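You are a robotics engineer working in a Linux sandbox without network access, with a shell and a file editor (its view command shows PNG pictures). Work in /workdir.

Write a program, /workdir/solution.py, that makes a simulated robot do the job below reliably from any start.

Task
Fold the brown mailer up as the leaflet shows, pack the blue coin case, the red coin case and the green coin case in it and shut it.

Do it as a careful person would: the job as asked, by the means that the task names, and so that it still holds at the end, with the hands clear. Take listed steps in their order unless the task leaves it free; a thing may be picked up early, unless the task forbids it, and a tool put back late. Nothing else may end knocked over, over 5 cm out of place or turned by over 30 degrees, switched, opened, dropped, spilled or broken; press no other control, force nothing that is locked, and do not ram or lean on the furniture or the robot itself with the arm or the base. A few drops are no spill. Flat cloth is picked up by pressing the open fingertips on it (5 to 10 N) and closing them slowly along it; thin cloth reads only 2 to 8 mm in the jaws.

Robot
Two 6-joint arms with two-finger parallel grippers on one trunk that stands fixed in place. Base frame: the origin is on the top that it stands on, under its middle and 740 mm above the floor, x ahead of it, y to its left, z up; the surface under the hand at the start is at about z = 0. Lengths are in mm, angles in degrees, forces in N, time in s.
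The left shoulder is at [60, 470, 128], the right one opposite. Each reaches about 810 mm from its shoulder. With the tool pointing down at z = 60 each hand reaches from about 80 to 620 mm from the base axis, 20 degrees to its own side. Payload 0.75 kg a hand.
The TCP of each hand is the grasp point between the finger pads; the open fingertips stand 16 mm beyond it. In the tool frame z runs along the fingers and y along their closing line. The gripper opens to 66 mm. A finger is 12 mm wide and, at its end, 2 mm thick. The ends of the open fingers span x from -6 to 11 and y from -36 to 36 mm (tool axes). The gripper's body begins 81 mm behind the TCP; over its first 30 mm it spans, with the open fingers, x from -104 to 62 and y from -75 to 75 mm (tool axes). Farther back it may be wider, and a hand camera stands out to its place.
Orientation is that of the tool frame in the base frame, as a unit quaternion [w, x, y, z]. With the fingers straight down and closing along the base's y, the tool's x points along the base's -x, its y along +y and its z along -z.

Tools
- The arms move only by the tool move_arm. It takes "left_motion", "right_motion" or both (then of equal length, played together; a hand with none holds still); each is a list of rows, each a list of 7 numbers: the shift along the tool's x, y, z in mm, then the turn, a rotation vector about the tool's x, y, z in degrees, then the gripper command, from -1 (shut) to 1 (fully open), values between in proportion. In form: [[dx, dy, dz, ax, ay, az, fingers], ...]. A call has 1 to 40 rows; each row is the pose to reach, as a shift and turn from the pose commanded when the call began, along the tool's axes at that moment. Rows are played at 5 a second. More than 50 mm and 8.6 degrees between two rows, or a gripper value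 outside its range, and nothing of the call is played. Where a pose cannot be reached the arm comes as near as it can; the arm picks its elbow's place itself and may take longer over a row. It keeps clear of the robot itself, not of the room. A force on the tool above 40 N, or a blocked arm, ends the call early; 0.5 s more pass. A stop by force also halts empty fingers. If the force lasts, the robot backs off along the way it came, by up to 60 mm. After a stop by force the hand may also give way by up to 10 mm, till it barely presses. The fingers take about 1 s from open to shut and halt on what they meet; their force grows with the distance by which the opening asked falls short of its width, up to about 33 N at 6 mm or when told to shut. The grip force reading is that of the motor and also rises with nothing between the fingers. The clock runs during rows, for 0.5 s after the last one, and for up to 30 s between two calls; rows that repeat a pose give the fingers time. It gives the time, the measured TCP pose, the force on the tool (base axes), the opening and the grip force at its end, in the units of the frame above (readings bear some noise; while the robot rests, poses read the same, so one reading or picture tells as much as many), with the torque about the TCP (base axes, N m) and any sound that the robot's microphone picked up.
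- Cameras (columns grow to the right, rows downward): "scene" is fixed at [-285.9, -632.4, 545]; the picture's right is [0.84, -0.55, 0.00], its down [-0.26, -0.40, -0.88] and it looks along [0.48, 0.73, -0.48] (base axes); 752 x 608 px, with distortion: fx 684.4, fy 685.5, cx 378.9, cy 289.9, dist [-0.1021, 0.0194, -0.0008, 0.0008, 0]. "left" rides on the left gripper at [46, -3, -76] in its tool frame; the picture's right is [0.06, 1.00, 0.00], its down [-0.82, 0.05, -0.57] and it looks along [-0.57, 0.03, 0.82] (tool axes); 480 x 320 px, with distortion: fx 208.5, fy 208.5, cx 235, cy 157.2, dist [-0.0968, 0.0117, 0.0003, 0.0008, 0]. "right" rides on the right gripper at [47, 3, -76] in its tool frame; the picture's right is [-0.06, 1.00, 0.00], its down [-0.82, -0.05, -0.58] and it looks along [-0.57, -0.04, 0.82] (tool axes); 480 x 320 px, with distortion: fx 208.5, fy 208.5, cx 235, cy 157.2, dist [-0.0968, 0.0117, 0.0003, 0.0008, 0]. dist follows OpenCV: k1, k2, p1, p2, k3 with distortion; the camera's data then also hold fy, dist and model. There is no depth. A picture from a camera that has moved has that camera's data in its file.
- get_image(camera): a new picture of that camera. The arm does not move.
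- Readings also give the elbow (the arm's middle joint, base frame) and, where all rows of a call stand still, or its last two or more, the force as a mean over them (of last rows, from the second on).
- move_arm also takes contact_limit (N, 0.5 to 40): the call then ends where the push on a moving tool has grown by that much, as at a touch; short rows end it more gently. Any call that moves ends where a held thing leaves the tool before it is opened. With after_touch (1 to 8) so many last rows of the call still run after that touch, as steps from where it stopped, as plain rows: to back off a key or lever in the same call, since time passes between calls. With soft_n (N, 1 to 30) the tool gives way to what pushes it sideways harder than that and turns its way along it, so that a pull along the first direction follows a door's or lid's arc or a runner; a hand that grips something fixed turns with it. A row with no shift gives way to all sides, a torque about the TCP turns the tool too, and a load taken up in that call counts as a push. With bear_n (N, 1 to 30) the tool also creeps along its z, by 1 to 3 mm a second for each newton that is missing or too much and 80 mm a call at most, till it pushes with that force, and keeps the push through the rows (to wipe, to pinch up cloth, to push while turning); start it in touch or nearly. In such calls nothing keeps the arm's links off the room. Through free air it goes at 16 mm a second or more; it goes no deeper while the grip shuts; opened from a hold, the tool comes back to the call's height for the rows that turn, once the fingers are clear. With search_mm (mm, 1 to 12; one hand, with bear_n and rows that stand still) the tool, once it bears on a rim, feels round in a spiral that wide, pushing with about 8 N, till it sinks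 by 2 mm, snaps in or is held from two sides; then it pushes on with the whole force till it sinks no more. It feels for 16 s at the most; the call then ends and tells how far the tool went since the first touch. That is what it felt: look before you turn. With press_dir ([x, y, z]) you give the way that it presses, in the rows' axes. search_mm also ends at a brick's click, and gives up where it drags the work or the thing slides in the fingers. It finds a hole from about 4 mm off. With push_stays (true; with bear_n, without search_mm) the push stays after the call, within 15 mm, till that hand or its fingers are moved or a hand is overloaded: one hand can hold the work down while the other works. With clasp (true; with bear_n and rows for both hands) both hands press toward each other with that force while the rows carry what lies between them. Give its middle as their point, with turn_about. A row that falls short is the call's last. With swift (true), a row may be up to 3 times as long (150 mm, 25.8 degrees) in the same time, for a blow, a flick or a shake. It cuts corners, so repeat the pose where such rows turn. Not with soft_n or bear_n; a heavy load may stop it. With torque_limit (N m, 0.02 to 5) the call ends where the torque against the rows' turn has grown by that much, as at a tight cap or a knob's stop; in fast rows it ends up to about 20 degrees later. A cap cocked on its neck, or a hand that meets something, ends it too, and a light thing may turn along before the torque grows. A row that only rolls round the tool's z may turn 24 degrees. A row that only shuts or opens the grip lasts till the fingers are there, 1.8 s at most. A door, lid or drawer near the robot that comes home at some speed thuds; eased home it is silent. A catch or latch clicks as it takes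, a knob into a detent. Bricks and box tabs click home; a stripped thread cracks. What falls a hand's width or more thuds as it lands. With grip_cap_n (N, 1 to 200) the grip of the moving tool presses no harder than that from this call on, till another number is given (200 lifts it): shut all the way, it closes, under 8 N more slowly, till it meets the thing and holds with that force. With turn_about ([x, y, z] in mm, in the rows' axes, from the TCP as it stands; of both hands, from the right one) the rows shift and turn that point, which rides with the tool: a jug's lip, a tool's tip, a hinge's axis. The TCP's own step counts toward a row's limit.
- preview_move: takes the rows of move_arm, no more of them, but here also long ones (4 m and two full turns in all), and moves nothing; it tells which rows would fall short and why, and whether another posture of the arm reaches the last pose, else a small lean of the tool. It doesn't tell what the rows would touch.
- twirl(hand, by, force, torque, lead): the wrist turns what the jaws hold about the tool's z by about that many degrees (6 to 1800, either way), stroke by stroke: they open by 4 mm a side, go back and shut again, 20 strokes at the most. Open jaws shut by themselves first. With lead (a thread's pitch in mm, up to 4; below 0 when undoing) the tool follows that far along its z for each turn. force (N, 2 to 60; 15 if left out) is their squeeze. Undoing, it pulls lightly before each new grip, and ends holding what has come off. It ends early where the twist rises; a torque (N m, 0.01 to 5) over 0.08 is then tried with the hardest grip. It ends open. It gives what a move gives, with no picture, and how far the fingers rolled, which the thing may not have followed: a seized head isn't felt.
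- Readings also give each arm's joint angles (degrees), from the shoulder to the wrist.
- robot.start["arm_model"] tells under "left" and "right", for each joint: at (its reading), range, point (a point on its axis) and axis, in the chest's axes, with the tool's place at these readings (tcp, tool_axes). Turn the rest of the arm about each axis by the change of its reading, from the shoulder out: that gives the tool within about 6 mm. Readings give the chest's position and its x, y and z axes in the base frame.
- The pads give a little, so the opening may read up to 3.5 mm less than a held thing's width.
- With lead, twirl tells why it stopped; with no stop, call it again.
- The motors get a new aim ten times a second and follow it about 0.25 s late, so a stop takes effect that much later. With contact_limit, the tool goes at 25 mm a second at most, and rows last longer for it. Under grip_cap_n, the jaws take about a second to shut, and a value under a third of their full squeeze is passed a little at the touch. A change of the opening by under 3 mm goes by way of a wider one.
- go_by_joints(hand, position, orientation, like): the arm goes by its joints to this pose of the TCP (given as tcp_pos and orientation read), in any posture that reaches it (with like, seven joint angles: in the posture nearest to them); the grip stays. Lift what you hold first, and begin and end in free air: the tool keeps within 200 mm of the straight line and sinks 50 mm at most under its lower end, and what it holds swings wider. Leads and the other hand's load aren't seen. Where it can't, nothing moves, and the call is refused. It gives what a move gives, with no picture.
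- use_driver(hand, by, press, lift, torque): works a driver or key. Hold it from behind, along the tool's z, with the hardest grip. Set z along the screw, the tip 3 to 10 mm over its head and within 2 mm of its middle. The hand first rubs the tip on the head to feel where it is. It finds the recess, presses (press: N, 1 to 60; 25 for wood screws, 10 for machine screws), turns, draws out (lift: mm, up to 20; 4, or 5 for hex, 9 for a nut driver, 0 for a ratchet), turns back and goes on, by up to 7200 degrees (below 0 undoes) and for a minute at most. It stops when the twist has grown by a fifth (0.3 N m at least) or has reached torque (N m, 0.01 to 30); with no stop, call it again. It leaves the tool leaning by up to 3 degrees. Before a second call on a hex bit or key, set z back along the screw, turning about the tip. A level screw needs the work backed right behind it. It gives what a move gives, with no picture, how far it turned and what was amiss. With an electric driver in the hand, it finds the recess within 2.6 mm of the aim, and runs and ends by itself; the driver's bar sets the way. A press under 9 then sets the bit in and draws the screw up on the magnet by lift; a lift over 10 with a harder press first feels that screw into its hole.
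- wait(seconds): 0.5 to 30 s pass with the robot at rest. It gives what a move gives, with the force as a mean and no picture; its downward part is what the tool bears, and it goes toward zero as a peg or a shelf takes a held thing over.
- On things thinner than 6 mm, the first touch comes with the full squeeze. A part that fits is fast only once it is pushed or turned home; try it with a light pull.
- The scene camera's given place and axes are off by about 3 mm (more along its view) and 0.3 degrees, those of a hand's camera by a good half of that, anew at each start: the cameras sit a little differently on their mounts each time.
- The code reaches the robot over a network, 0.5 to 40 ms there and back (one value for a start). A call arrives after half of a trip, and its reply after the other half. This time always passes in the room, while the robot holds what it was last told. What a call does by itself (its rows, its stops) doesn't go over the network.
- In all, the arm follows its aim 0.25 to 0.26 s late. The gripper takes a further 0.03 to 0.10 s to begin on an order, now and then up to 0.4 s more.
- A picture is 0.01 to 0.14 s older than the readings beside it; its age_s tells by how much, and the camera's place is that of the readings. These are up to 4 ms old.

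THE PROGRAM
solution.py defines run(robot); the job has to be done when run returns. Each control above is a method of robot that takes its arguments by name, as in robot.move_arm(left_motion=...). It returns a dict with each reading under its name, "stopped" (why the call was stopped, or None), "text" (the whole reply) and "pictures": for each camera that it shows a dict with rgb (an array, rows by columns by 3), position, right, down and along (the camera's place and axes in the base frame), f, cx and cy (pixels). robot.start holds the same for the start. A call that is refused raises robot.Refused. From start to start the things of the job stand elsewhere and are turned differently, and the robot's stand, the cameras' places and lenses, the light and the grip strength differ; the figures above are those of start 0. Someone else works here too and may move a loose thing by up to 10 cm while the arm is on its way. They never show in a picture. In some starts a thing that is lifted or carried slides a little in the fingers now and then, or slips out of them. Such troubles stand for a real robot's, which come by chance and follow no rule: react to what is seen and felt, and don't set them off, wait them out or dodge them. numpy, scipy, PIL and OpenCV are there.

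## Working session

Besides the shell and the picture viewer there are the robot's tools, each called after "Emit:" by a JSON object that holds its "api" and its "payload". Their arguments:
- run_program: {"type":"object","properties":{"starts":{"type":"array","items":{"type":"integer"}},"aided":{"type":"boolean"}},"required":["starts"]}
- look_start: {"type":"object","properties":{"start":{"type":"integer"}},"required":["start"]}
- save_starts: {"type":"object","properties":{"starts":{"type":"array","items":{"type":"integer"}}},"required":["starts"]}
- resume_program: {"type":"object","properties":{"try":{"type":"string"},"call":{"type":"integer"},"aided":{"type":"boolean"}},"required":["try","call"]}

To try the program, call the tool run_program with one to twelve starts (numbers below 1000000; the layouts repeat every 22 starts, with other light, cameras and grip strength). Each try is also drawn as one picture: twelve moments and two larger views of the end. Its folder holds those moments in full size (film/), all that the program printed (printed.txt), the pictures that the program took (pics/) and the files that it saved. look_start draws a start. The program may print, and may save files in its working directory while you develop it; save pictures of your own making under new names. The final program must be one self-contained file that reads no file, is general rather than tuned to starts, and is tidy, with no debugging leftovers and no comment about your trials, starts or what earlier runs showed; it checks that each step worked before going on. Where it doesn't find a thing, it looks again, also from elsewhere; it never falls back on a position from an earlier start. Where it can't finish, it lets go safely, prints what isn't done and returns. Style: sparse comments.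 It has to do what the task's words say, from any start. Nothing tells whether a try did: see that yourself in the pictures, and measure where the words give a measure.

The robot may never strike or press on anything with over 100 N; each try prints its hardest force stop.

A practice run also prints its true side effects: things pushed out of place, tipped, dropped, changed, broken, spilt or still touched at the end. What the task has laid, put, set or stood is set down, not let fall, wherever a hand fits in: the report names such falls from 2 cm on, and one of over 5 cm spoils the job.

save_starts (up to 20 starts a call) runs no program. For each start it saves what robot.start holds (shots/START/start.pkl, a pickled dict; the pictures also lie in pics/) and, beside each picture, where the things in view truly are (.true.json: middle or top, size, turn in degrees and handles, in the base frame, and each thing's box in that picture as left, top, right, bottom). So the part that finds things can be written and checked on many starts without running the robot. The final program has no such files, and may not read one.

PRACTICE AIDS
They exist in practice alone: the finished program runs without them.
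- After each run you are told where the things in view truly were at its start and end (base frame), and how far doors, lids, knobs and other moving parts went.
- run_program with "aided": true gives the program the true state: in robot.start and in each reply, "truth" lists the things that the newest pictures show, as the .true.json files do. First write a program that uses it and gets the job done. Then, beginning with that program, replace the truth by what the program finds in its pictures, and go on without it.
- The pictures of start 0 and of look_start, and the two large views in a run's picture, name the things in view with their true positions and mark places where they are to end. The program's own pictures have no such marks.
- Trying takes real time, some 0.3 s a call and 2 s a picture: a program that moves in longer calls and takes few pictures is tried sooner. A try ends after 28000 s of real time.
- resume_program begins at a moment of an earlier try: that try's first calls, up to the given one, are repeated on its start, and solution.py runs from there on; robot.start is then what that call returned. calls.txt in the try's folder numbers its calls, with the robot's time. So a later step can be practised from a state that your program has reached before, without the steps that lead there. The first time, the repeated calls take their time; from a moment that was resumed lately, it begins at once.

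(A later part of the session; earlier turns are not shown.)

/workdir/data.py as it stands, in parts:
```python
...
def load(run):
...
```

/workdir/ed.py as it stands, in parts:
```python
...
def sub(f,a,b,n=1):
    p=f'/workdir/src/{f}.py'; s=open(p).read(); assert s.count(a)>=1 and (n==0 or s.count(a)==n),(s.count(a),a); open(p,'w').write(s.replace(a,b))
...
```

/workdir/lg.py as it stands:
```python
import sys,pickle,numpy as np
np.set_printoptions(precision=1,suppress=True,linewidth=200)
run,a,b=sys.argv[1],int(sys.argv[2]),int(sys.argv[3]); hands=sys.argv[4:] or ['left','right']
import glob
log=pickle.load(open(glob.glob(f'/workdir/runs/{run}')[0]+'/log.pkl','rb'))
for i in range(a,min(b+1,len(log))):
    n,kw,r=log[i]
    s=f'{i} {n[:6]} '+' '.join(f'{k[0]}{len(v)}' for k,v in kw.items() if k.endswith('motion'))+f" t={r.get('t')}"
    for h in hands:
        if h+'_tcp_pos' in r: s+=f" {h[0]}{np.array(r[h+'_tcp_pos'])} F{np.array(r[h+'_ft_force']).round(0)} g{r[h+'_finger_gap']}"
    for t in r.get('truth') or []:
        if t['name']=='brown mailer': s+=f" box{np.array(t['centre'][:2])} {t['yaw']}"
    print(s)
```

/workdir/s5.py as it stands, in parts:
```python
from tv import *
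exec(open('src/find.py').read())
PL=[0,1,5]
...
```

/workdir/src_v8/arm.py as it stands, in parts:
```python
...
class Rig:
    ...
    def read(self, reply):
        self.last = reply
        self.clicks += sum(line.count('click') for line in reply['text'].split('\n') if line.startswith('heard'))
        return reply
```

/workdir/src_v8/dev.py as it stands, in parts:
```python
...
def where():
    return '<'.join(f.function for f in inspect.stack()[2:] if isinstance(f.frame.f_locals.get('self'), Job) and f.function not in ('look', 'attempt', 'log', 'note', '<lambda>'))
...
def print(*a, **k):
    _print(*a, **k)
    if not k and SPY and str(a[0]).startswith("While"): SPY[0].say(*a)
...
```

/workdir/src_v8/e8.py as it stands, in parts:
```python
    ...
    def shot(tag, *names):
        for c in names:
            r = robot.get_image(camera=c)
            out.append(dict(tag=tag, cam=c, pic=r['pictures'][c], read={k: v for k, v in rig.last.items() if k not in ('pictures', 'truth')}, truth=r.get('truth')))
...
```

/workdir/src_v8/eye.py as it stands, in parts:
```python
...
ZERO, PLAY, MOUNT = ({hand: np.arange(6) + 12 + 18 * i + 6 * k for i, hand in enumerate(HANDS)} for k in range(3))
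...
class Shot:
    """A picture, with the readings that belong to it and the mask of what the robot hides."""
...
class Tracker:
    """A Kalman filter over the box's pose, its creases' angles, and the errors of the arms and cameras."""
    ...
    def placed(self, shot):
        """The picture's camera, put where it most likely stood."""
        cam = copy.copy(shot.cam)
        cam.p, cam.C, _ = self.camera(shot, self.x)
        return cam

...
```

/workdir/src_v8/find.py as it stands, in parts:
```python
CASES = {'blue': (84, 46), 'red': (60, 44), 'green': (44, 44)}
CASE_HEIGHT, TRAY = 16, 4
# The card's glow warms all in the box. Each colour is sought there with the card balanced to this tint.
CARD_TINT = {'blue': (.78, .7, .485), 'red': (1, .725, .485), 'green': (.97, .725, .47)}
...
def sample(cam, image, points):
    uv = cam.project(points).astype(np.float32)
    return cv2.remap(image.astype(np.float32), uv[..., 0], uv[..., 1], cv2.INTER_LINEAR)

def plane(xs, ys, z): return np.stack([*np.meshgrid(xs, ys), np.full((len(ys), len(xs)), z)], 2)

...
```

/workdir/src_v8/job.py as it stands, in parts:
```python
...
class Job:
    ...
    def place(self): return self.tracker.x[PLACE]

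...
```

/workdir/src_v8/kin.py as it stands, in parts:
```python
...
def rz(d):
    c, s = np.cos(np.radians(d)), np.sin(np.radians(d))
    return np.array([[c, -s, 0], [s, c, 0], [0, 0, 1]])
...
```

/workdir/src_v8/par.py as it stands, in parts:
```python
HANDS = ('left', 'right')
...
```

```bash
cd /workdir && python3 - <<'E'
from ed import *
sub('find',"CASE_HEIGHT, TRAY = 16, 4\n","CASE_HEIGHT, TRAY, TRAY_SIZE = 16, 4, (146, 266)\n")
open('src/find.py','a').write('''
def tray_corners(place):
    return np.array([[1, 1], [1, -1], [-1, -1], [-1, 1]]) * TRAY_SIZE / 2 @ rz(place[2])[:2, :2].T + place[:2]

def find_tray(shot, cam):
    """The place and bearing of the cases' tray, told by its dark rim, or None."""
    grid, fits = plane(np.arange(-100, 440, 2.), np.arange(-440, 220, 2.), 9), []
    shade = cv2.morphologyEx(sample(cam, shot.tone[..., 0], grid), cv2.MORPH_BLACKHAT, np.ones((9, 9)))
    dark = np.where(sample(cam, shot.unhidden, grid) > .99, shade / (shade + .2), .25)
    for yaw in range(0, 180, 2):
        rim = cv2.polylines(np.zeros((161, 161), np.float32), [np.int32(np.round(tray_corners([160, 160, yaw]) / 2))], True, 1)
        score = cv2.filter2D(dark, -1, rim / rim.sum())
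        fits.append((score.max(), *grid.reshape(-1, 3)[score.argmax(), :2], yaw))
    score, *place = max(fits)
    find_tray.fits = fits  # dev
    return np.array(place) if score > .42 else None
''')
E
cat > t23.py <<'E'
from tv import *
import glob,re
ims=[];labs=[]
for d in sorted(glob.glob('runs/070*')+glob.glob('runs/06[56]*')):
    notes=open(d+'/notes.txt').read(); log=pickle.load(open(d+'/log.pkl','rb')); marks=pickle.load(open(d+'/marks.pkl','rb'))
    n0=int([l for l in notes.split('\n') if l.startswith('==')][0].split()[2])
    ns=[int(x) for x in re.findall(r'\[(\d+)\]   case',notes)]
    ns=[n-1 for n in ns if log[n-n0][1].get('camera')=='scene']
    out=''
    for n in ns[:1]+ns[-1:]:
        i=n-n0; s=Shot('right',log[i][2]['pictures']['right'],log[i-1][2]); T=Tracker(); T.x=[m for m in marks if m[0]<=n][-1][2].copy()
        for h in HANDS: T.x[PLAY[h]]=0
        t0=time.time(); p=find_tray(s,T.placed(s)); dt=time.time()-t0
        tr=[t for l in log[i-3:i+3] for t in l[2].get('truth') or [] if t['name']=='grey goods tray']
        F=np.array(find_tray.fits); b=F[F[:,0].argmax()]; far=F[(np.hypot(*(F[:,1:3]-b[1:3]).T)>20)|(np.abs((F[:,3]-b[3]+90)%180-90)>10)]
        e=np.r_[b[1:3]-tr[0]['centre'][:2],(b[3]-tr[0]['yaw']+90)%180-90] if tr else b[1:]
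        out+=f' | {b[0]:.2f} next {far[:,0].max():.2f} err{e} {dt:.1f}s'
    print(d[5:],int(d.split('start')[1])%22,out); del log
E
python3 t23.py
```

```text
065_start66 0  | 0.52 next 0.39 err[1. 5. 1.] 0.5s | 0.60 next 0.39 err[ 3.  1. -1.] 0.5s
065_start67 1  | 0.52 next 0.40 err[-7.  0. -1.] 0.5s | 0.53 next 0.40 err[-7.  0. -1.] 0.5s
065_start68 2  | 0.58 next 0.41 err[ 3. -3.  1.] 0.5s | 0.59 next 0.38 err[ 3. -3.  1.] 0.5s
065_start69 3  | 0.51 next 0.42 err[6. 2. 1.] 0.5s | 0.53 next 0.39 err[6. 2. 1.] 0.5s
065_start70 4  | 0.56 next 0.41 err[7. 6. 0.] 0.5s | 0.56 next 0.35 err[7. 4. 0.] 0.5s
065_start72 6  | 0.51 next 0.40 err[-4. -4.  0.] 0.5s | 0.52 next 0.40 err[ 0. -6.  0.] 0.4s
065_start73 7  | 0.51 next 0.39 err[-1.  0.  1.] 0.4s | 0.51 next 0.39 err[-1. -2.  1.] 0.4s
065_start74 8  | 0.51 next 0.37 err[ 0. -1. -1.] 0.4s | 0.53 next 0.33 err[ 0. -1. -1.] 0.4s
065_start75 9  | 0.61 next 0.43 err[4. 1. 1.] 0.4s | 0.61 next 0.39 err[ 4. -1.  1.] 0.4s
065_start76 10  | 0.58 next 0.36 err[1. 1. 0.] 0.4s | 0.58 next 0.35 err[ 3. -1.  0.] 0.4s
065_start77 11  | 0.52 next 0.41 err[ 1. -1. -1.] 0.4s | 0.52 next 0.39 err[ 1. -1. -1.] 0.4s
065_start93 5  | 0.54 next 0.41 err[3. 0. 0.] 0.4s | 0.56 next 0.38 err[5. 2. 0.] 0.4s
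066_start104 16  | 0.54 next 0.38 err[ 4. -1. -1.] 0.4s | 0.55 next 0.38 err[ 4. -1. -1.] 0.4s
066_start105 17  | 0.42 next 0.38 err[ 0. -3.  0.] 0.4s | 0.45 next 0.38 err[ 0. -5.  0.] 0.4s
066_start78 12  | 0.62 next 0.44 err[7. 1. 0.] 0.4s | 0.64 next 0.44 err[9. 1. 0.] 0.4s
066_start79 13  | 0.53 next 0.40 err[-4.  4.  0.] 0.4s | 0.54 next 0.40 err[-4.  4.  0.] 0.5s
066_start80 14  | 0.55 next 0.41 err[0. 2. 1.] 0.5s | 0.57 next 0.39 err[0. 2. 1.] 0.5s
066_start81 15  | 0.47 next 0.39 err[ 4. -2.  1.] 0.5s | 0.49 next 0.39 err[ 4. -2.  1.] 0.5s
066_start82 16 
066_start83 17  | 0.44 next 0.38 err[ 0. -3.  0.] 0.4s | 0.46 next 0.38 err[ 0. -1.  0.] 0.5s
066_start84 18  | 0.55 next 0.37 err[9. 1. 2.] 0.4s | 0.56 next 0.35 err[9. 1. 2.] 0.5s
066_start85 19 
066_start89 1  | 0.56 next 0.41 err[-5.  0. -1.] 0.5s | 0.56 next 0.40 err[-5.  0. -1.] 0.5s
066_start95 7  | 0.50 next 0.40 err[-3. -2.  1.] 0.5s | 0.52 next 0.39 err[-1. -2.  1.] 0.4s
070_start104 16  | 0.54 next 0.38 err[ 4. -1. -1.] 0.4s | 0.55 next 0.38 err[ 4. -1. -1.] 0.4s
070_start111 1  | 0.53 next 0.40 err[-5.  0. -1.] 0.5s | 0.53 next 0.40 err[-5.  2.  1.] 0.4s
070_start115 5  | 0.64 next 0.44 err[3. 0. 0.] 0.5s | 0.65 next 0.38 err[4. 0. 0.] 0.5s
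070_start117 7  | 0.53 next 0.41 err[-1. -2.  1.] 0.5s | 0.54 next 0.39 err[-1. -2.  1.] 0.5s
070_start122 12  | 0.60 next 0.42 err[5. 1. 0.] 0.5s | 0.63 next 0.37 err[ 7. -1.  0.] 0.5s
070_start125 15  | 0.50 next 0.39 err[ 2. -2.  1.] 0.5s | 0.51 next 0.39 err[ 2. -2.  1.] 0.5s
070_start126 16  | 0.53 next 0.38 err[ 4. -1. -1.] 0.5s | 0.54 next 0.39 err[ 4. -1. -1.] 0.4s
070_start127 17  | 0.42 next 0.38 err[ 2. -1.  0.] 0.5s | 0.44 next 0.38 err[ 2. -1.  0.] 0.5s
070_start128 18  | 0.56 next 0.37 err[8. 2. 1.] 0.5s | 0.56 next 0.35 err[8. 2. 1.] 0.5s
070_start78 12  | 0.63 next 0.44 err[9. 1. 0.] 0.5s | 0.62 next 0.38 err[9. 0. 0.] 0.5s
070_start82 16  | 0.55 next 0.39 err[ 2. -1. -1.] 0.5s | 0.55 next 0.38 err[ 2. -1. -1.] 0.5s
070_start85 19  | 0.46 next 0.40 err[-5.  5.  0.] 0.5s | 0.48 next 0.39 err[-3.  3.  0.] 0.5s
```

```bash
cd /workdir && python3 - <<'E'
import pickle,glob,re,cv2,numpy as np
ims=[]
for d in sorted(glob.glob('runs/070*')):
    notes=open(d+'/notes.txt').read(); log=pickle.load(open(d+'/log.pkl','rb'))
    for n in [int(x) for x in re.findall(r'\[(\d+)\] wing 90',notes)][:2]:
        k,p=list(log[n][2]['pictures'].items())[0]; im=np.clip(p['rgb'][:260,130:350,::-1]*1.7,0,255).astype(np.uint8).copy()
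        cv2.putText(im,d.split('start')[1]+k[0],(4,250),0,.5,(255,255,0)); ims.append(im)
while len(ims)%8: ims.append(ims[0]*0)
cv2.imwrite('v/a.png',np.vstack([np.hstack(ims[i:i+8]) for i in range(0,len(ims),8)]))
E
for s in 85 104 111 115 122 78; do echo "--- $s"; sed -n '/== shutting/,$p' runs/070_start$s/notes.txt | grep -v "^   #" | head -8 | cut -c1-230; done; for s in 115 117 125 127; do echo "--- $s"; grep -B3 -A1 TROUBLE runs/070_start$s/notes.txt | cut -c1-260; done
```

```text
--- 85
== shutting_the_lid 353 509.2 1031
[356] lower_lid<shut_lid [202 126 -18] d[-6.6 4 -0.7] | r miss[-0.1 0.4 6.8] F[2 5 -2] g50.0 q=113/0.67 
[359] lower_lid<shut_lid [203 123 -19] back=87 lid=64 tuck=93!117 | r miss[1.1 0.6 7.8] F[3 4 -1] g50.0 q=178/0.60 
[361] entered [203 123 -19] lid=67 tuck=90 | l miss[-2.7 -4.1 7 ] F[-8 1 19] g50.3 | r miss[2.4 0.5 8 ] F[3 3 -2] g50.0
[363] lowered [203 123 -19] front=90 tuck=94 | l miss[2.7 -5.4 20.5] F[-10 8 34] g51.2 | r miss[2.5 0.6 8.2] F[4 4 -2] g50.0
[366] pressed [203 123 -19] back=90 lid=87 tuck=40 | l miss[1.1 -0.2 4.1] F[-5 5 12] g64.4 | r miss[0.5 0.5 8.7] F[1 4 -2] g50.0
[373] check<shut_lid [206 121 -19] Lwing=99!95 lid=53 Rwing=98!95 tuck=48 | r miss[0.6 1.8 5.5] F[-0 2 -3] g50.2 q=149/0.70  7 10 27
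TROUBLE Stuck('the crease is not folded far enough') shut_lid:1565 check:832
--- 104
== shutting_the_lid 417 583.9 1371
[420] lower_lid<shut_lid [202 127 -17] d[5 -0.6 -0.3] Rbe=90!95 | r miss[-0.1 -0.1 6.8] F[3 5 -2] g50.1 q=127/0.69 
[423] lower_lid<shut_lid [203 125 -18] d[2.3 0.4 -0.3] back=87 lid=63 Rbe=90!95 tuck=95 | r miss[0.7 -0.2 8.1] F[4 4 -2] g50.1 q=177/0.67 
[425] entered [203 125 -18] d[1.3 2.4 -0.3] lid=76 tuck=101 | l miss[-2.9 -1.8 -0.3] F[-3 -1 5] g49.9 | r miss[2.8 -0.1 8.3] F[4 4 -2] g50.1
[427] lowered [203 125 -18] d[1.3 2.4 -0.3] lid=79 tuck=95 | l miss[1 -0.5 2.4] F[1 -1 7] g49.6 | r miss[2.8 -0.1 8.6] F[4 3 -2] g50.1
[430] pressed [203 125 -18] d[5.3 1.4 0.7] lid=94 tuck=85 | l miss[1.6 0.5 -0.4] F[-2 5 3] g64.0 | r miss[-0.2 0 9.3] F[2 3 -2] g50.1
[437] check<shut_lid [203 124 -19] d[5.3 -0.2 -0.3] Lwing=99!95 Rbe=90!95 Rfe=90!96 Rwing=99!95 tuck=85!90 | r miss[1.1 1.3 5.8] F[2 3 -3] g50.1 q=209/0.71  46 31 26
== end 437 614.8
--- 111
== shutting_the_lid 358 516.2 1049
[361] lower_lid<shut_lid [205 125 -17] d[-6.4 0.9 -0.2] | r miss[0 0.3 5.7] F[2 5 -1] g50.0 q=126/0.70 
[364] lower_lid<shut_lid [205 124 -18] front=87!90 lid=66!62 tuck=95!98 | r miss[1.5 0.5 6.8] F[5 5 -2] g50.0 q=182/0.52 
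[366] entered [205 124 -18] lid=78 tuck=97 | l miss[-3.3 -1.2 -0.8] F[-4 -1 5] g50.3 | r miss[4.1 0.4 7.1] F[4 4 -2] g50.0
[368] lowered [205 124 -18] lid=80 tuck=94 | l miss[0.9 -0.9 2.9] F[-1 -0 9] g49.6 | r miss[3.6 0.5 7.2] F[3 5 -1] g50.0
[371] pressed [205 124 -18] lid=95 tuck=84 | l miss[1.2 -0.4 -0.1] F[-2 4 1] g64.1 | r miss[0.4 0.8 8.1] F[1 4 -1] g50.0
[378] check<shut_lid [204 122 -18] d[-8 2.3 -0.1] Lwing=100!95 Rwing=98!95 tuck=84!88 q=206/0.70  42 28 27
== end 378 546.9
--- 115
== shutting_the_lid 431 605.6 1307
[434] lower_lid<shut_lid [203 129 -18] d[0.5 1.2 -0.2] | r miss[-0.4 -0.7 5.2] F[3 7 -2] g49.6 q=121/0.68 
[437] lower_lid<shut_lid [204 127 -19] back=88 lid=62 tuck=96 | r miss[-0 -0.6 6.3] F[3 4 -2] g49.6 q=159/0.68 
[439] entered [204 127 -19] d[-2.8 4 1 ] tuck=107 | l miss[-1.2 -1 1.2] F[-1 -0 7] g50.2 | r miss[2.3 -0.6 6.6] F[3 5 -2] g49.6
[441] lowered [204 127 -19] d[-2.8 4 1 ] lid=77 tuck=97 | l miss[1.3 -1.4 3 ] F[1 -1 7] g49.8 | r miss[2.2 -0.6 6.8] F[4 4 -1] g49.6
[444] pressed [204 127 -19] front=86 lid=90 tuck=88 | l miss[0.2 0.9 0.5] F[-2 4 2] g64.9 | r miss[-0.8 -0.3 7.7] F[1 4 -1] g49.6
[451] check<shut_lid [204 126 -20] Lwing=99!95 Rwing=98!95 | l miss[2.1 -0.1 5 ] F[1 -2 -4] g64.5 | r miss[0.6 -0.1 4.3] F[1 2 -3] g49.6 q=184/0.74  46 26 28
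== end 451 636.5
--- 122
== shutting_the_lid 378 524.3 1041
[381] lower_lid<shut_lid [200 125 -18] d[5.3 3 0.3] Ltop=81!77 | r miss[-0.4 -0.5 5.9] F[2 5 -3] g50.0 q=113/0.64 
[384] lower_lid<shut_lid [202 126 -18] back=87 Louter=90!87 Ltop=81!78 lid=63 tuck=94!98 | r miss[0.2 -0.2 7.1] F[3 5 -2] g50.0 q=165/0.59 
[386] entered [202 126 -18] lid=75 tuck=97 | l miss[-2.6 -1.9 0.5] F[-2 -0 6] g50.1 | r miss[2.4 -0.4 7.4] F[4 5 -1] g50.0
[388] lowered [202 126 -18] lid=77 | l miss[2.7 -0.7 4.3] F[2 -0 9] g50.0 | r miss[1.7 -0.2 7.4] F[4 5 -2] g50.0
[391] pressed [202 126 -18] lid=93 tuck=86 | l miss[0.8 0.5 -1.1] F[-3 6 2] g64.4 | r miss[-1.1 0 8.4] F[2 3 -2] g50.0
[398] check<shut_lid [199 124 -19] d[5.1 3.9 0.6] Lwing=99!95 Rwing=99!95 | r miss[0.8 0.9 4.4] F[1 4 -2] g50.0 q=207/0.74  47 24 25
== end 398 554.5
--- 78
== shutting_the_lid 386 536.6 1104
[389] lower_lid<shut_lid [204 126 -17] d[5.2 2.7 -0.4] | r miss[0.3 0.7 6.8] F[2 5 -2] g50.4 q=131/0.67 
[392] lower_lid<shut_lid [206 124 -18] d[4.7 2.8 -0.2] back=86 lid=62 Rfe=90!96 tuck=96 | r miss[0.5 0.9 7.7] F[3 5 -2] g50.4 q=168/0.69 
[394] entered [206 124 -18] d[2.7 3.8 0.8] lid=64 tuck=105 | l miss[-0.5 -1.2 0.3] F[-2 0 4] g53.9 | r miss[2.7 0.6 7.8] F[4 4 -1] g50.4
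[396] lowered [206 124 -18] d[2.7 3.8 0.8] lid=81 tuck=94 | l miss[0.1 -1.5 0.2] F[-1 -1 4] g47.9 | r miss[2.3 0.7 8.1] F[3 3 -2] g50.4
[399] pressed [206 124 -18] d[3.7 2.8 0.8] front=87 lid=94 tuck=85 | l miss[1.5 1.2 -1.2] F[-2 4 2] g64.2 | r miss[0.8 1 9.1] F[2 3 -2] g50.4
[406] check<shut_lid [206 124 -19] d[5.3 2.8 0.4] Lwing=99!95 Rfe=90!96 Rwing=98!95 tuck=85!90 | r miss[1.2 1.3 4.2] F[1 3 -3] g50.4 q=203/0.71  46 26 27
== end 406 567.8
--- 115
[375] wing<right_wing [226 150 3] d[-0.8 0.2 0.7] back=84 Rwing=46!50 q=85/0.73 
[377] wing 90 [226 150 3] d[-0.8 0.2 0.7] | l miss[2.1 1.5 0.1] F[-0 -2 12] g8.6 | r miss[-0.6 -1.6 -0.6] F[-4 -6 1] g60.0
[382] check<wing<right_wing [226 151 3] d[-0.8 -0.2 0.7] lid=6 Rwing=33!57 q=166/0.73  33 34 38
TROUBLE Stuck('the crease is not folded far enough') right_wing:1487 wing:1468 check:832
[385] trouble [226 151 3] d[-0.8 -0.2 0.7] | l miss[2.2 1.8 0.1] F[1 -2 12] g8.6
--- 117
[365] wing<right_wing [228 152 4] d[-2.3 -2 -0.2] Lwing=100!97 Ltop=81!77 lid=6 Rwing=47 q=86/0.67 
[367] wing 90 [228 152 4] d[-2.3 -2 -0.2] | l miss[1.6 2 0.1] F[-0 -2 6] g8.5 | r miss[-1 0.3 -1.7] F[-5 -6 2] g60.0
[372] check<wing<right_wing [231 156 5] d[-3.1 -1.6 0.3] Ltop=81!78 lid=9 Rwing=31!55 | l miss[2.6 4.2 -0.4] F[2 -1 6] g8.6 q=169/0.72  30 31 35
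TROUBLE Stuck('the crease is not folded far enough') right_wing:1487 wing:1468 check:832
[375] trouble [231 156 5] d[-2.1 -1.6 0.3] | l miss[2.6 4.2 -0.4] F[2 -1 6] g8.6
--- 125
[44] front_wall [28 202 -12] d[1.8 -5.3 -0 ] | r miss[124.1 35.8 0 ] F[-1 2 1] g0.1 q=204/0.62 
[46] begun [28 202 -12] d[1.8 -3.3 -0 ] tilt 6 back=3 lid=4 | l miss[-0.4 -0.5 0.3] F[-6 -7 -3] g50.5 | r miss[124.1 34.8 0.3] F[0 -1 0] g0.1
   # 47 stopped in row 13 (left hand): the held thing left the tool; the commanded pose is now the measured one
TROUBLE Stuck('stopped in row 13 (left hand): the held thing left the tool; the commanded pose is now the measured one') front_wall:1030 follow:651 play:649
[50] trouble [28 202 -12] d[-55.2 11.7 2 ] tilt 15 back=9 front=11 lid=5 Router=-5 | l miss[0 0 0] F[-0 -1 -0] g29.4 | r miss[129.4 35.5 1.5] F[0 -1 0] g0.1
--
[373] wing<right_wing [224 148 3] d[3.4 -6.3 0.2] Lwing=99!97 Ltop=81!77 lid=6 Rbe=89!94 Rwing=46!50 q=86/0.64 
[375] wing 90 [224 148 3] d[3.4 -6.3 0.2] | l miss[1 1.8 0.1] F[-2 -1 12] g8.4 | r miss[0.7 0.3 0.1] F[-2 -6 2] g59.9
[380] check<wing<right_wing [227 150 4] d[4.2 -4.7 -0.6] Ltop=81!78 lid=8 Rbe=89!94 Rwing=33!56 q=166/0.70  29 30 32
TROUBLE Stuck('the crease is not folded far enough') right_wing:1487 wing:1468 check:832
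[383] trouble [227 150 4] d[4.2 -4.7 -0.6] | l miss[1.7 2.6 -0.1] F[-0 -1 12] g8.4
--- 127
[99] front held [26 202 -12] d[-50.6 10 -0 ] tilt 3 back=3 front=49 | l miss[-1.8 0.7 -1.7] F[-3 -0 2] g26.2 | r miss[5.5 -0.4 3.8] F[3 1 5] g0.3
      weak (237, np.float64(0.3560104504851901))
[104] check<front_wall [75 194 -12] d[-0.4 1.3 -0.3] back=0 front=24 q=289/0.60  -13 -17 -13 -29 7 -13 -19 -21 22 -6 -7 -31 22 -6 -11 -21 -7 27 25 7 -15 -23 -16 -37 -12 -8 27 -1 -5 -31 -4 -23 -28 -30 -15 -11 41 -14 -19 -32 -10 38 0 36 -16
TROUBLE Stuck('the mailer has shifted') front_wall:1036 check:831 look:793
[107] trouble [75 194 -12] d[-0.4 1.3 -0.3] | l miss[0.2 0.4 -0 ] F[-2 -8 -0] g33.6 | r miss[1.2 -2.4 2.7] F[1 -1 2] g0.3
--
[140] begun [26 205 -12] d[0.2 0.7 0.6] | l miss[-1.4 -2.3 0.1] F[3 4 0] g50.1 | r miss[-1.9 1.7 -0.2] F[-2 11 14] g0.2
[143] front held [26 205 -12] d[-4.8 2.7 -0.4] front=50 | l miss[1.9 0.8 -1.1] F[-1 -0 3] g26.3 | r miss[2.2 0.9 -0.4] F[0 4 16] g0.2
[147] check<front_wall [30 203 -12] d[0.4 1.2 -0.2] q=204/0.60  22 16 26
TROUBLE Stuck('the crease is not folded far enough') front_wall:1036 check:832
[150] trouble [30 203 -12] d[0.4 1.2 -0.2] | l miss[0.2 -0.3 -0.2] F[-4 -8 -0] g33.1 | r miss[2.2 0.8 -0.4] F[0 3 16] g0.2
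--
[378]   case blue [ 246.5 -250.5   97. ] ([247.0, -248.0, 12.0], 97.0) 0.81 0.37
      room 8.0 8.0
[380]   case blue [ 246. -249.   97.] ([247.0, -248.0, 12.0], 97.0) 0.59 0.44
TROUBLE Stuck('the blue coin case is not where it was') <lambda>:1615 pack:1415 pick:1397 straddle:1383
[383] trouble [146 127 61] d[0.7 -0.8 -0.2] | r miss[-0.7 -0.5 0.2] F[0 2 4] g64.2
--
      inside {'blue': 412}
== red_coin_case 411 550.7 1240
[414]   case red [393.  188.5  63. ] ([162.0, -253.0, 12.0], 89.0)
TROUBLE Stuck('the right arm cannot reach [ 289.    3.   91. -117.    7.   13.]') <lambda>:1615 pack:1415 pick:1396 travel:653 play:641 commands:622 solve:591
[417] trouble [145 127 61] d[0.2 -0.6 -0.1] | r miss[-0.3 0.9 0.1] F[9 -1 0] g65.7
```

View /workdir/v/a.png

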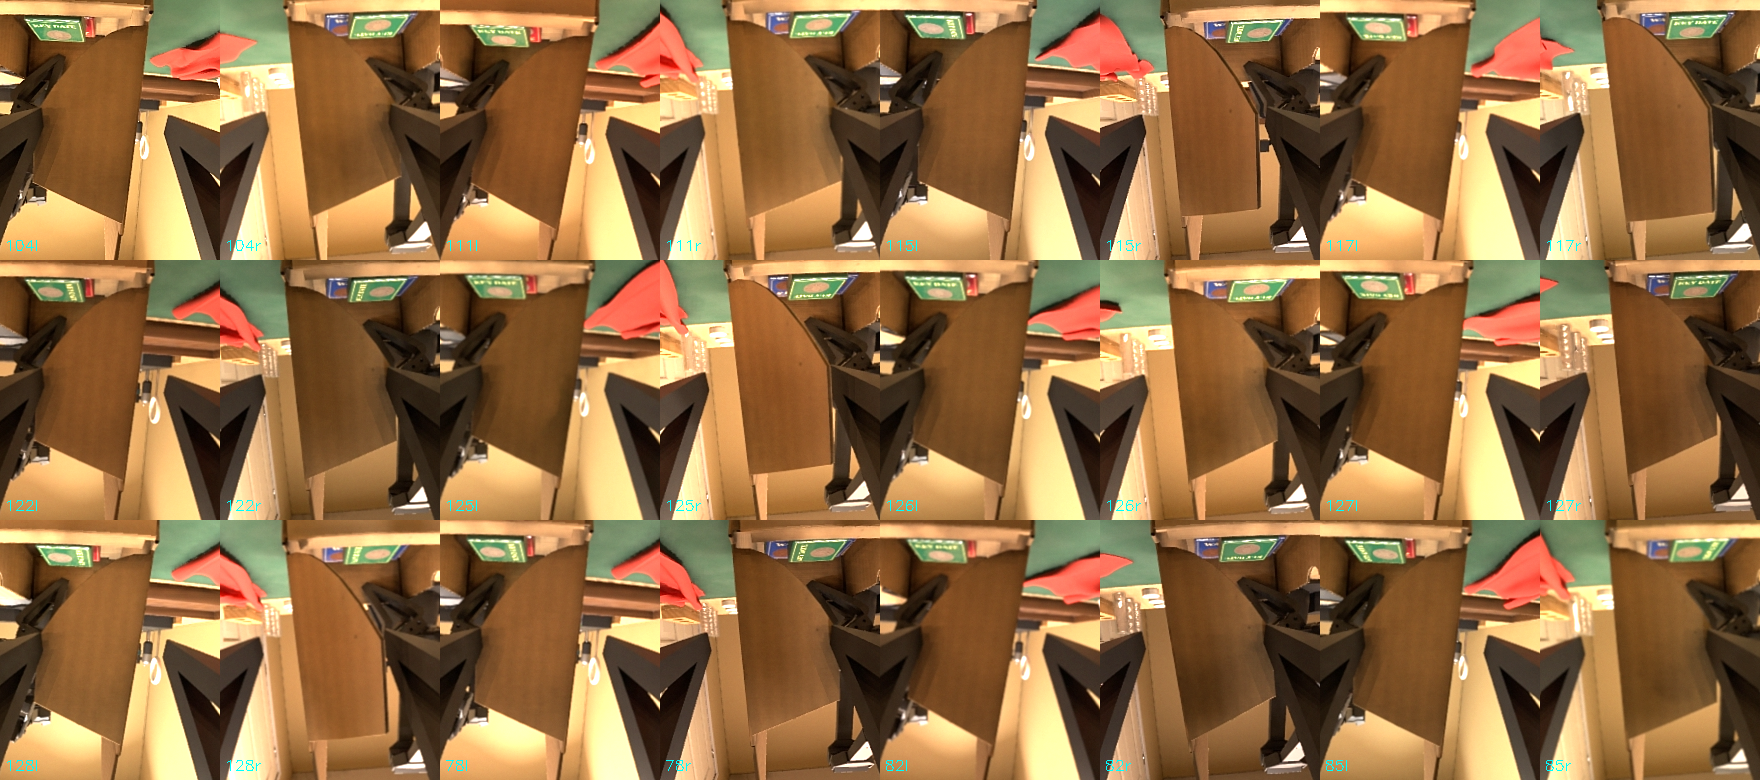

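```bash
cd /workdir && sed -n '/== front_wall/,/== back_wall/p' runs/070_start125/notes.txt | cut -c1-200 | head -24; echo; sed -n '/== front_wall/,/== back_wall/p' runs/070_start127/notes.txt | cut -c1-200; head -12 runs/070_start125/notes.txt | cut -c1-200; python3 lg.py 070_start125 0 2 left; python3 lg.py 070_start125 33 47 right
```

```text
== front_wall 16 25.3 41
[18] lay_out<front_wall [64 177 -12] d[4.9 -1.8 -0.9] | r miss[57.2 -18.3 10.9] F[2 4 -0] g66.2 q=166/0.63 
      touch left 2.2 0.5 [ 0.   1.8 12.3]
[25] lay_out<front_wall [32 205 -13] d[3.4 -1.7 -0.8] | r miss[57.5 -17.8 11.4] F[1 3 0] g66.2 q=130/0.65 
      touch right 4.3 -14.5 [-3.1 -8.3  7. ]
[44] front_wall [28 202 -12] d[1.8 -5.3 -0 ] | r miss[124.1 35.8 0 ] F[-1 2 1] g0.1 q=204/0.62 
[46] begun [28 202 -12] d[1.8 -3.3 -0 ] tilt 6 back=3 lid=4 | l miss[-0.4 -0.5 0.3] F[-6 -7 -3] g50.5 | r miss[124.1 34.8 0.3] F[0 -1 0] g0.1
   # 47 stopped in row 13 (left hand): the held thing left the tool; the commanded pose is now the measured one
TROUBLE Stuck('stopped in row 13 (left hand): the held thing left the tool; the commanded pose is now the measured one') front_wall:1030 follow:651 play:649
[50] trouble [28 202 -12] d[-55.2 11.7 2 ] tilt 15 back=9 front=11 lid=5 Router=-5 | l miss[0 0 0] F[-0 -1 -0] g29.4 | r miss[129.4 35.5 1.5] F[0 -1 0] g0.1
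[60] find_box [163 171 -16] d[2.5 -2.4 -0.6] back=-0 front=7!2 lid=0 Router=0 q=172/0.65  25 2 0 21 -15 24 1 19 -12 -5
[63] lay_out<front_wall [165 168 -16] d[3.7 -5 -0.7] q=168/0.67 
      touch left 0.3 -1.0 [-1.   1.1 14.5]
[71] lay_out<front_wall [31 203 -15] d[2.2 -3.7 0.3] | l miss[4.5 3.1 1.3] F[8 -3 16] g0.0 q=88/0.63 
      touch right 3.7 -4.0 [ 1.6 -0.6  7. ]
[83] front_wall [28 207 -15] d[1.2 -2.7 0.1] q=219/0.55 
[85] begun [28 207 -15] d[1.2 -2.7 0.1] tilt 1 front=17 | l miss[-0.3 0.6 -0.9] F[-6 -7 -5] g50.7 | r miss[-0.8 1.9 -0 ] F[-0 11 15] g0.1
[88] front held [28 207 -15] d[0.2 -1.7 0.1] front=143 Lfe=-19 Rfe=-19 | l miss[-1.4 -1.5 2.8] F[-5 -0 12] g26.3 | r miss[0.4 1.1 -0.5] F[0 7 16] g0.1
[92] check<front_wall [30 206 -16] d[1.7 -3 -0.6] front=83 Lfe=-6 Rfe=-6 q=229/0.61  33 20 19
== back_wall 94 125.6 250

== front_wall 70 93.4 377
[72] lay_out<front_wall [88 154 -11] d[1.2 -0.5 0 ] q=168/0.67 
      touch left -0.4 -1.0 [-0.7  0.3  8.5]
[80] lay_out<front_wall [29 201 -11] d[1.1 1 0.5] | l miss[4.5 1.6 -0.1] F[5 -7 9] g0.0 q=91/0.64 
      touch right 5.8 -7.0 [ 2.2  0.1 13.3]
[94] front_wall [26 202 -12] d[-0.6 1 -0 ] q=205/0.58 
[96] begun [26 202 -12] d[-0.6 1 1 ] tilt 5 back=5 front=8 | l miss[-2 -0.3 -1.6] F[-9 -6 -5] g51.0 | r miss[-0.1 -1.6 2.4] F[1 1 7] g0.3
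[99] front held [26 202 -12] d[-50.6 10 -0 ] tilt 3 back=3 front=49 | l miss[-1.8 0.7 -1.7] F[-3 -0 2] g26.2 | r miss[5.5 -0.4 3.8] F[3 1 5] g0.3
      weak (237, np.float64(0.3560104504851901))
[104] check<front_wall [75 194 -12] d[-0.4 1.3 -0.3] back=0 front=24 q=289/0.60  -13 -17 -13 -29 7 -13 -19 -21 22 -6 -7 -31 22 -6 -11 -21 -7 27 25 7 -15 -23 -16 -37 -12 -8 27 -1 -5 -31 -4 -23 -28 -30 
TROUBLE Stuck('the mailer has shifted') front_wall:1036 check:831 look:793
[107] trouble [75 194 -12] d[-0.4 1.3 -0.3] | l miss[0.2 0.4 -0 ] F[-2 -8 -0] g33.6 | r miss[1.2 -2.4 2.7] F[1 -1 2] g0.3
[117] find_box [76 187 -12] d[-0.1 0.8 0.4] front=24!21 q=183/0.66  25 -8 -3 20 21 28 -4 -4 -12 -17 31 -5 -7 -4 -8
[120] lay_out<front_wall [76 186 -12] d[0.4 0.4 0.4] q=167/0.66 
      touch left -0.2 -1.0 [-0.7  2.   9.8]
[128] lay_out<front_wall [28 203 -12] d[0.5 0.2 -0 ] | l miss[4.1 2.7 -0.1] F[6 -4 10] g0.0 q=111/0.60 
      touch right 4.9 -2.5 [ 0.7 -2.3  7. ]
[139] front_wall [26 205 -12] d[0.2 0.7 0.6] q=216/0.57 
[140] begun [26 205 -12] d[0.2 0.7 0.6] | l miss[-1.4 -2.3 0.1] F[3 4 0] g50.1 | r miss[-1.9 1.7 -0.2] F[-2 11 14] g0.2
[143] front held [26 205 -12] d[-4.8 2.7 -0.4] front=50 | l miss[1.9 0.8 -1.1] F[-1 -0 3] g26.3 | r miss[2.2 0.9 -0.4] F[0 4 16] g0.2
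[147] check<front_wall [30 203 -12] d[0.4 1.2 -0.2] q=204/0.60  22 16 26
TROUBLE Stuck('the crease is not folded far enough') front_wall:1036 check:832
[150] trouble [30 203 -12] d[0.4 1.2 -0.2] | l miss[0.2 -0.3 -0.2] F[-4 -8 -0] g33.1 | r miss[2.2 0.8 -0.4] F[0 3 16] g0.2
[160] find_box [33 194 -12] d[0.8 -0.1 0.3] front=50!47 q=185/0.65  25 24 -6 -1 23 23 -5 -3 -4 -16 30 -7 -4 -19 27
[163] lay_out<front_wall [33 194 -12] d[0.7 0.1 0.2] front=50!46 q=177/0.64 
      touch left -0.2 -1.0 [-0.6  2.2 14.4]
[171] lay_out<front_wall [26 206 -12] d[0.7 1.8 -0.1] front=50!46 q=128/0.66 
      touch right 4.0 -5.5 [ 1.3  0.3 10.7]
[184] front_wall [24 208 -12] d[1.4 0.9 -0.4] q=205/0.61 
[185] begun [24 208 -12] d[1.4 0.9 -0.4] | l miss[-1.9 -1.2 1.1] F[3 3 0] g47.3 | r miss[-2.6 2 -0.1] F[-1 13 14] g0.1
[188] front held [24 208 -12] d[1.4 1.9 -0.4] front=144 Lfe=-21 Rfe=-21 | l miss[-1.4 -0.3 1.4] F[-6 -1 10] g25.8 | r miss[-2 0.9 -0.2] F[-2 11 15] g0.1
[192] check<front_wall [24 207 -12] d[1.4 0.7 -0.4] front=84 Lfe=-7!-3 Rfe=-7 q=210/0.63  36 22 18
== back_wall 194 268.1 703
== finding_the_mailer 0 0.0 0
   # 1 stopped (left hand): the force on the tool passed its limit at 40 N (the readings are from after the stop); the commanded pose is now the measured one
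[4] find_box<survey [67 185 -17] d[7.6 6.4 -5.9] | r miss[55.1 -14.8 16.8] F[-1 -0 -0] g66.2 q=180/0.61  18 -5 -2 -17 -3
[6] survey [65 180 -13] d[6.1 0.9 -1.8] | r miss[54.1 -18.4 16.9] F[-0 -1 -0] g66.2 q=179/0.63 
[9] survey [68 179 -12] d[8.6 0.5 -0.9] | r miss[118.7 -4.2 9.5] F[-2 -12 -3] g66.2 q=165/0.68 
[11] survey [67 180 -12] d[7.6 0.7 -1.2] | r miss[117.3 6.7 11.5] F[-3 -8 -1] g66.2 q=81/0.64 
      edge -55.5 [-0.3  0.  -0.2  4.2 -1.   2.4] [-0.3  0.2 -0.  -1.5 -0.1  2.8]
== freeing_it_of_the_cloth 12 20.4 32
[14] free_of_cloth [64 179 -12] d[5.2 -0.4 -1 ] | r miss[57.3 -17.7 10.9] F[3 7 2] g66.2 q=204/0.63 
[16]   cloth 0 
== front_wall 16 25.3 41
[18] lay_out<front_wall [64 177 -12] d[4.9 -1.8 -0.9] | r miss[57.2 -18.3 10.9] F[2 4 -0] g66.2 q=166/0.63 
0 start  t=0.0 l[289.9  10.5 205.4] F[-0.  1. -1.] g66.0 box[ 59. 179.] -101.0
1 go_by_  t=2.0 l[283.9  12.5 201.9] F[-1.  3. -2.] g66.0 box[ 59. 179.] -101.0
2 go_by_  t=3.8 l[ 90.6 232.2 265.2] F[ 1. -6.  2.] g66.0 box[ 59. 179.] -101.0
33 move_a r1 t=45.6 r[181.3 175.5  28. ] F[-3. -4.  3.] g0.1 box[ 27. 210.] -102.0
34 move_a r1 t=46.4 r[180.3 175.6  27.1] F[2. 3. 3.] g0.1 box[ 27. 210.] -102.0
35 move_a r1 t=47.1 r[179.7 174.8  25.1] F[1. 4. 3.] g0.1 box[ 27. 210.] -102.0
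36 move_a r1 t=47.8 r[179.9 174.6  23. ] F[0. 0. 3.] g0.1 box[ 27. 210.] -102.0
37 move_a r1 t=48.5 r[179.7 174.9  22.5] F[2. 3. 5.] g0.1 box[ 27. 210.] -102.0
38 move_a r1 t=49.2 r[179.3 175.   22.5] F[-2. -4.  6.] g0.1 box[ 27. 210.] -102.0
39 move_a r1 t=49.9 r[179.3 174.7  22.4] F[-3. -9.  5.] g0.1 box[ 27. 210.] -102.0
40 move_a r1 t=50.6 r[179.3 174.8  22.3] F[-3. -9.  7.] g0.1 box[ 27. 210.] -102.0
41 move_a r1 t=51.4 r[179.3 174.9  22.3] F[-3. -8.  7.] g0.1 box[ 27. 210.] -102.0
42 move_a r2 t=52.3 r[178.5 171.   22.6] F[-0.  2.  1.] g0.1 box[ 26. 207.] -102.0
43 get_im  t=None box[ 26. 207.] -102.0
44 get_im  t=None box[ 26. 207.] -102.0
45 move_a l11 t=55.2 r[178.3 170.1  22.9] F[-0. -1.  0.] g0.1 box[ 26. 205.] -102.0
46 get_im  t=None box[ 26. 205.] -102.0
47 move_a l13 t=59.1 r[183.5 169.6  24.1] F[ 0. -1.  0.] g0.1 box[ 83. 190.] -104.0
```

```bash
cd /workdir && python3 - <<'E'
import pickle,glob,numpy as np
np.set_printoptions(precision=0,suppress=True)
for s in range(22):
    r=pickle.load(open(f'shots/{s}/start.pkl','rb')); print(s,np.array(r['left_tcp_pos']),np.array(r['right_tcp_pos']),end=' | ' if s%2==0 else '\n')
for d in sorted(glob.glob('runs/070*')):
    r=pickle.load(open(d+'/log.pkl','rb'))[0][2]; print(d[14:],np.array(r['left_tcp_pos']),np.array(r['right_tcp_pos']),end=' | ')
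E
echo; python3 lg.py 070_start127 81 99 right; grep -h "touch right" runs/070*/notes.txt | awk '{print $3,$4}' | tr '\n' ';'; echo; grep -h "\] begun" runs/070*/notes.txt | grep -o "tilt [0-9]*\|r miss.*" | tr '\n' ' '; sed -n '/== freeing/,/== front_wall/p' runs/070_start82/notes.txt | cut -c1-220 | head -20
```

```text
0 [341.  96. 207.] [ 354. -224.  236.] | 1 [340. 101. 207.] [ 374. -187.  208.]
2 [337. 344. 270.] [289. -12. 206.] | 3 [336. 112. 207.] [ 314. -165.  244.]
4 [282. 215. 328.] [344. -82. 207.] | 5 [373. 321. 262.] [354. -22. 207.]
6 [341.  94. 207.] [ 316. -161.  231.] | 7 [290.  10. 206.] [ 335. -251.  209.]
8 [333. 122. 238.] [ 292. -201.  271.] | 9 [308. 176. 264.] [343. -88. 207.]
10 [404. 248. 208.] [ 337. -107.  207.] | 11 [342.  94. 246.] [ 306. -178.  294.]
12 [414. 418. 240.] [290.  11. 205.] | 13 [347.  69. 229.] [ 331. -255.  275.]
14 [313. 412. 257.] [ 396. -470.  205.] | 15 [353.  32. 209.] [ 287. -207.  284.]
16 [342.  92. 207.] [ 351. -228.  252.] | 17 [290.  -2. 206.] [ 277. -221.  322.]
18 [299. 292. 308.] [354. -22. 197.] | 19 [347.  73. 206.] [ 327. -261.  270.]
20 [331. 389. 273.] [ 396. -470.  205.] | 21 [338. 105. 207.] [ 361. -212.  208.]
104 [285.  55. 262.] [ 364. -206.  208.] | 111 [328. 135. 278.] [ 368. -200.  208.] | 115 [314. 276. 328.] [290.  -8. 206.] | 117 [353.  27. 205.] [ 389. -313.  262.] | 122 [367. 436. 300.] [ 396. -470.  204.] | 125 [290.  10. 205.] [ 388. -285.  236.] | 126 [348.  65. 206.] [ 352. -225.  232.] | 127 [352.  46. 206.] [ 326. -262.  250.] | 128 [308. 335. 263.] [351. -49. 206.] | 78 [333. 389. 316.] [290.  15. 195.] | 82 [338. 108. 233.] [ 307. -176.  283.] | 85 [349.  62. 206.] [ 392. -233.  208.] | 
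81 move_a l2 t=105.9 r[ 244.7 -114.2  166.5] F[ 1.  3. -1.] g65.8 box[ 27. 202.] -102.0
82 move_a l10 t=108.4 r[ 244.4 -114.4  166.5] F[ 2.  3. -1.] g65.8 box[ 27. 202.] -102.0
83 move_a r12 t=111.4 r[ 53.2 160.4  23.8] F[  0. -10.   4.] g0.3 box[ 27. 202.] -102.0
84 move_a r1 t=112.1 r[ 53.6 161.7  23.4] F[-0. -7.  2.] g0.3 box[ 27. 203.] -102.0
85 move_a r1 t=112.8 r[ 53.5 162.2  23.4] F[ 0. -5.  3.] g0.3 box[ 27. 203.] -102.0
86 move_a r1 t=113.5 r[ 53.6 163.1  23.2] F[-0. -2.  5.] g0.3 box[ 27. 204.] -103.0
87 move_a r1 t=114.2 r[ 53.5 163.6  23.3] F[-0. -6.  6.] g0.3 box[ 27. 205.] -103.0
88 move_a r1 t=115.0 r[ 53.5 163.7  23.2] F[-0. -4.  8.] g0.3 box[ 27. 205.] -103.0
89 move_a r1 t=115.7 r[ 53.5 163.7  23.1] F[ 1. -6.  9.] g0.3 box[ 27. 205.] -103.0
90 move_a r1 t=116.4 r[ 53.4 164.1  23.1] F[ 2. -1. 11.] g0.3 box[ 27. 205.] -103.0
91 move_a r1 t=117.1 r[ 53.7 164.2  22.5] F[ 2.  0. 13.] g0.3 box[ 26. 205.] -103.0
92 move_a r2 t=118.0 r[ 53.9 160.   23. ] F[-0.  3.  5.] g0.3 box[ 27. 201.] -102.0
93 get_im  t=None box[ 27. 201.] -102.0
94 get_im  t=None box[ 27. 201.] -102.0
95 move_a l12 t=121.2 r[ 54.1 159.3  25.2] F[1. 0. 7.] g0.3 box[ 27. 201.] -103.0
96 get_im  t=None box[ 27. 201.] -103.0
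97 move_a l13 t=124.4 r[ 61.2 159.2  27.9] F[ 3. -0.  4.] g0.3 box[ 76. 193.] -102.0
98 wait  t=130.9 r[ 59.7 159.1  26.7] F[3. 0. 5.] g0.3 box[ 77. 192.] -102.0
99 get_im  t=None box[ 77. 192.] -102.0
2.5 0.5;2.2 -4.0;1.0 -5.5;-1.9 -7.0;-3.5 -11.5;3.3 0.5;2.3 -4.0;2.3 -5.5;-2.6 -1.0;-0.9 -4.0;-2.4 -8.5;2.4 -5.5;2.0 -4.0;4.3 -14.5;3.7 -4.0;1.5 -5.5;4.3 3.5;4.1 -4.0;2.7 -2.5;4.2 2.0;5.8 -7.0;4.9 -2.5;4.0 -5.5;2.3 -4.0;2.3 -4.0;1.8 -5.5;3.0 -4.0;3.0 -4.0;4.0 2.0;3.7 2.0;4.3 -2.5;2.2 -4.0;2.0 -4.0;0.7 -5.5;
tilt 3 r miss[-1.1 2.1 1.3] F[1 3 17] g0.0 tilt 3 r miss[-1.8 0.8 1.1] F[-1 6 19] g0.1 tilt 2 r miss[-0.8 1.4 0.7] F[1 4 18] g0.1 tilt 2 r miss[-1 2 0.7] F[1 6 18] g0.2 tilt 3 r miss[-0 1.2 1.1] F[3 3 18] g0.0 tilt 6 r miss[124.1 34.8 0.3] F[0 -1 0] g0.1 tilt 1 r miss[-0.8 1.9 -0 ] F[-0 11 15] g0.1 tilt 2 r miss[-0.2 2.2 0.8] F[-0 1 18] g0.1 tilt 5 r miss[-0.1 -1.6 2.4] F[1 1 7] g0.3 r miss[-1.9 1.7 -0.2] F[-2 11 14] g0.2 r miss[-2.6 2 -0.1] F[-1 13 14] g0.1 tilt 2 r miss[-0.9 0.3 1.1] F[1 -0 17] g0.0 tilt 3 r miss[0.5 0.8 1 ] F[-1 -2 18] g0.0 tilt 2 r miss[-1.2 2.2 1 ] F[1 5 17] g0.1 tilt 3 r miss[-0.8 1.5 1.1] F[1 4 17] g0.0 == freeing_it_of_the_cloth 12 21.0 35
[14] free_of_cloth [133 183 -9] d[4 0.1 0.4] q=204/0.65 
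      touch left 4.3 3.5 [ 2.9 -1.7  7. ]
      touch right 4.0 2.0 [-1.2 -1.4  8. ]
   # 23 stopped in row 2 (right hand): the force on the tool passed its limit at 40 N (the readings are from after the stop); the commanded pose is now the measured one
TROUBLE Stuck('stopped in row 2 (right hand): the force on the tool passed its limit at 40 N (the readings are from after the stop); the commanded pose is now the measured one') free_of_cloth:916 draw_blank_out:934 follo
[26] trouble [133 183 -9] d[42 2.1 -1.6] | l miss[-0.8 1.4 -3.1] F[2 -1 3] g66.0 | r miss[0 0 0] F[ 0 -11 -1] g0.0
[36] find_box [96 183 -7] d[4.8 1.9 0.4] | r miss[-1.3 -2 7.2] F[-0 0 1] g64.3 q=190/0.64  29 -6 -10 -12 -19
[39] free_of_cloth [96 182 -7] d[4.8 1 0.1] | r miss[-1.5 -1.8 7 ] F[0 1 1] g64.3 q=201/0.62 
      touch left 5.7 0.5 [ 0.3 -0.3 10.7]
      touch right 3.7 2.0 [-0.5  0.4  7.5]
[56] unhook_cloth<free_of_cloth [80 187 -9] d[6 -0 -0] q=56/0.66  8 8 -5 -2 -3
      clinging 68 [[271.0, 58.0], [271.0, 56.0], [269.0, 64.0]]
      touch left 1.1 -2.5 [-2.1  1.5  9.5]
[66] pinched [80 187 -9] d[6 1 -0] | l miss[0.2 0 -0.3] F[4 -4 15] g1.9 | r miss[-0.5 -3.8 -0.1] F[-1 0 9] g0.2
[68] pulled [80 187 -9] d[6 1 -0] | l miss[7.4 4.3 4.1] F[-7 3 1] g1.9 | r miss[-0.5 -3.9 -0.1] F[-1 1 10] g0.2
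[72] unhook_cloth<free_of_cloth [80 186 -9] d[6.4 0.2 -0.3] q=56/0.72  10 10 -3 -5 -3
      clinging 37 [[267.0, 72.0], [263.0, 74.0], [259.0, 76.0]]
      touch left 0.5 0.5 [ 2.6 -2.2 10.9]
[80] pinched [80 186 -9] d[6.4 0.2 -0.3] | l miss[1.8 4.1 0.4] F[1 1 14] g2.2 | r miss[-0.4 -4.2 -0 ] F[-2 0 10] g0.2
```

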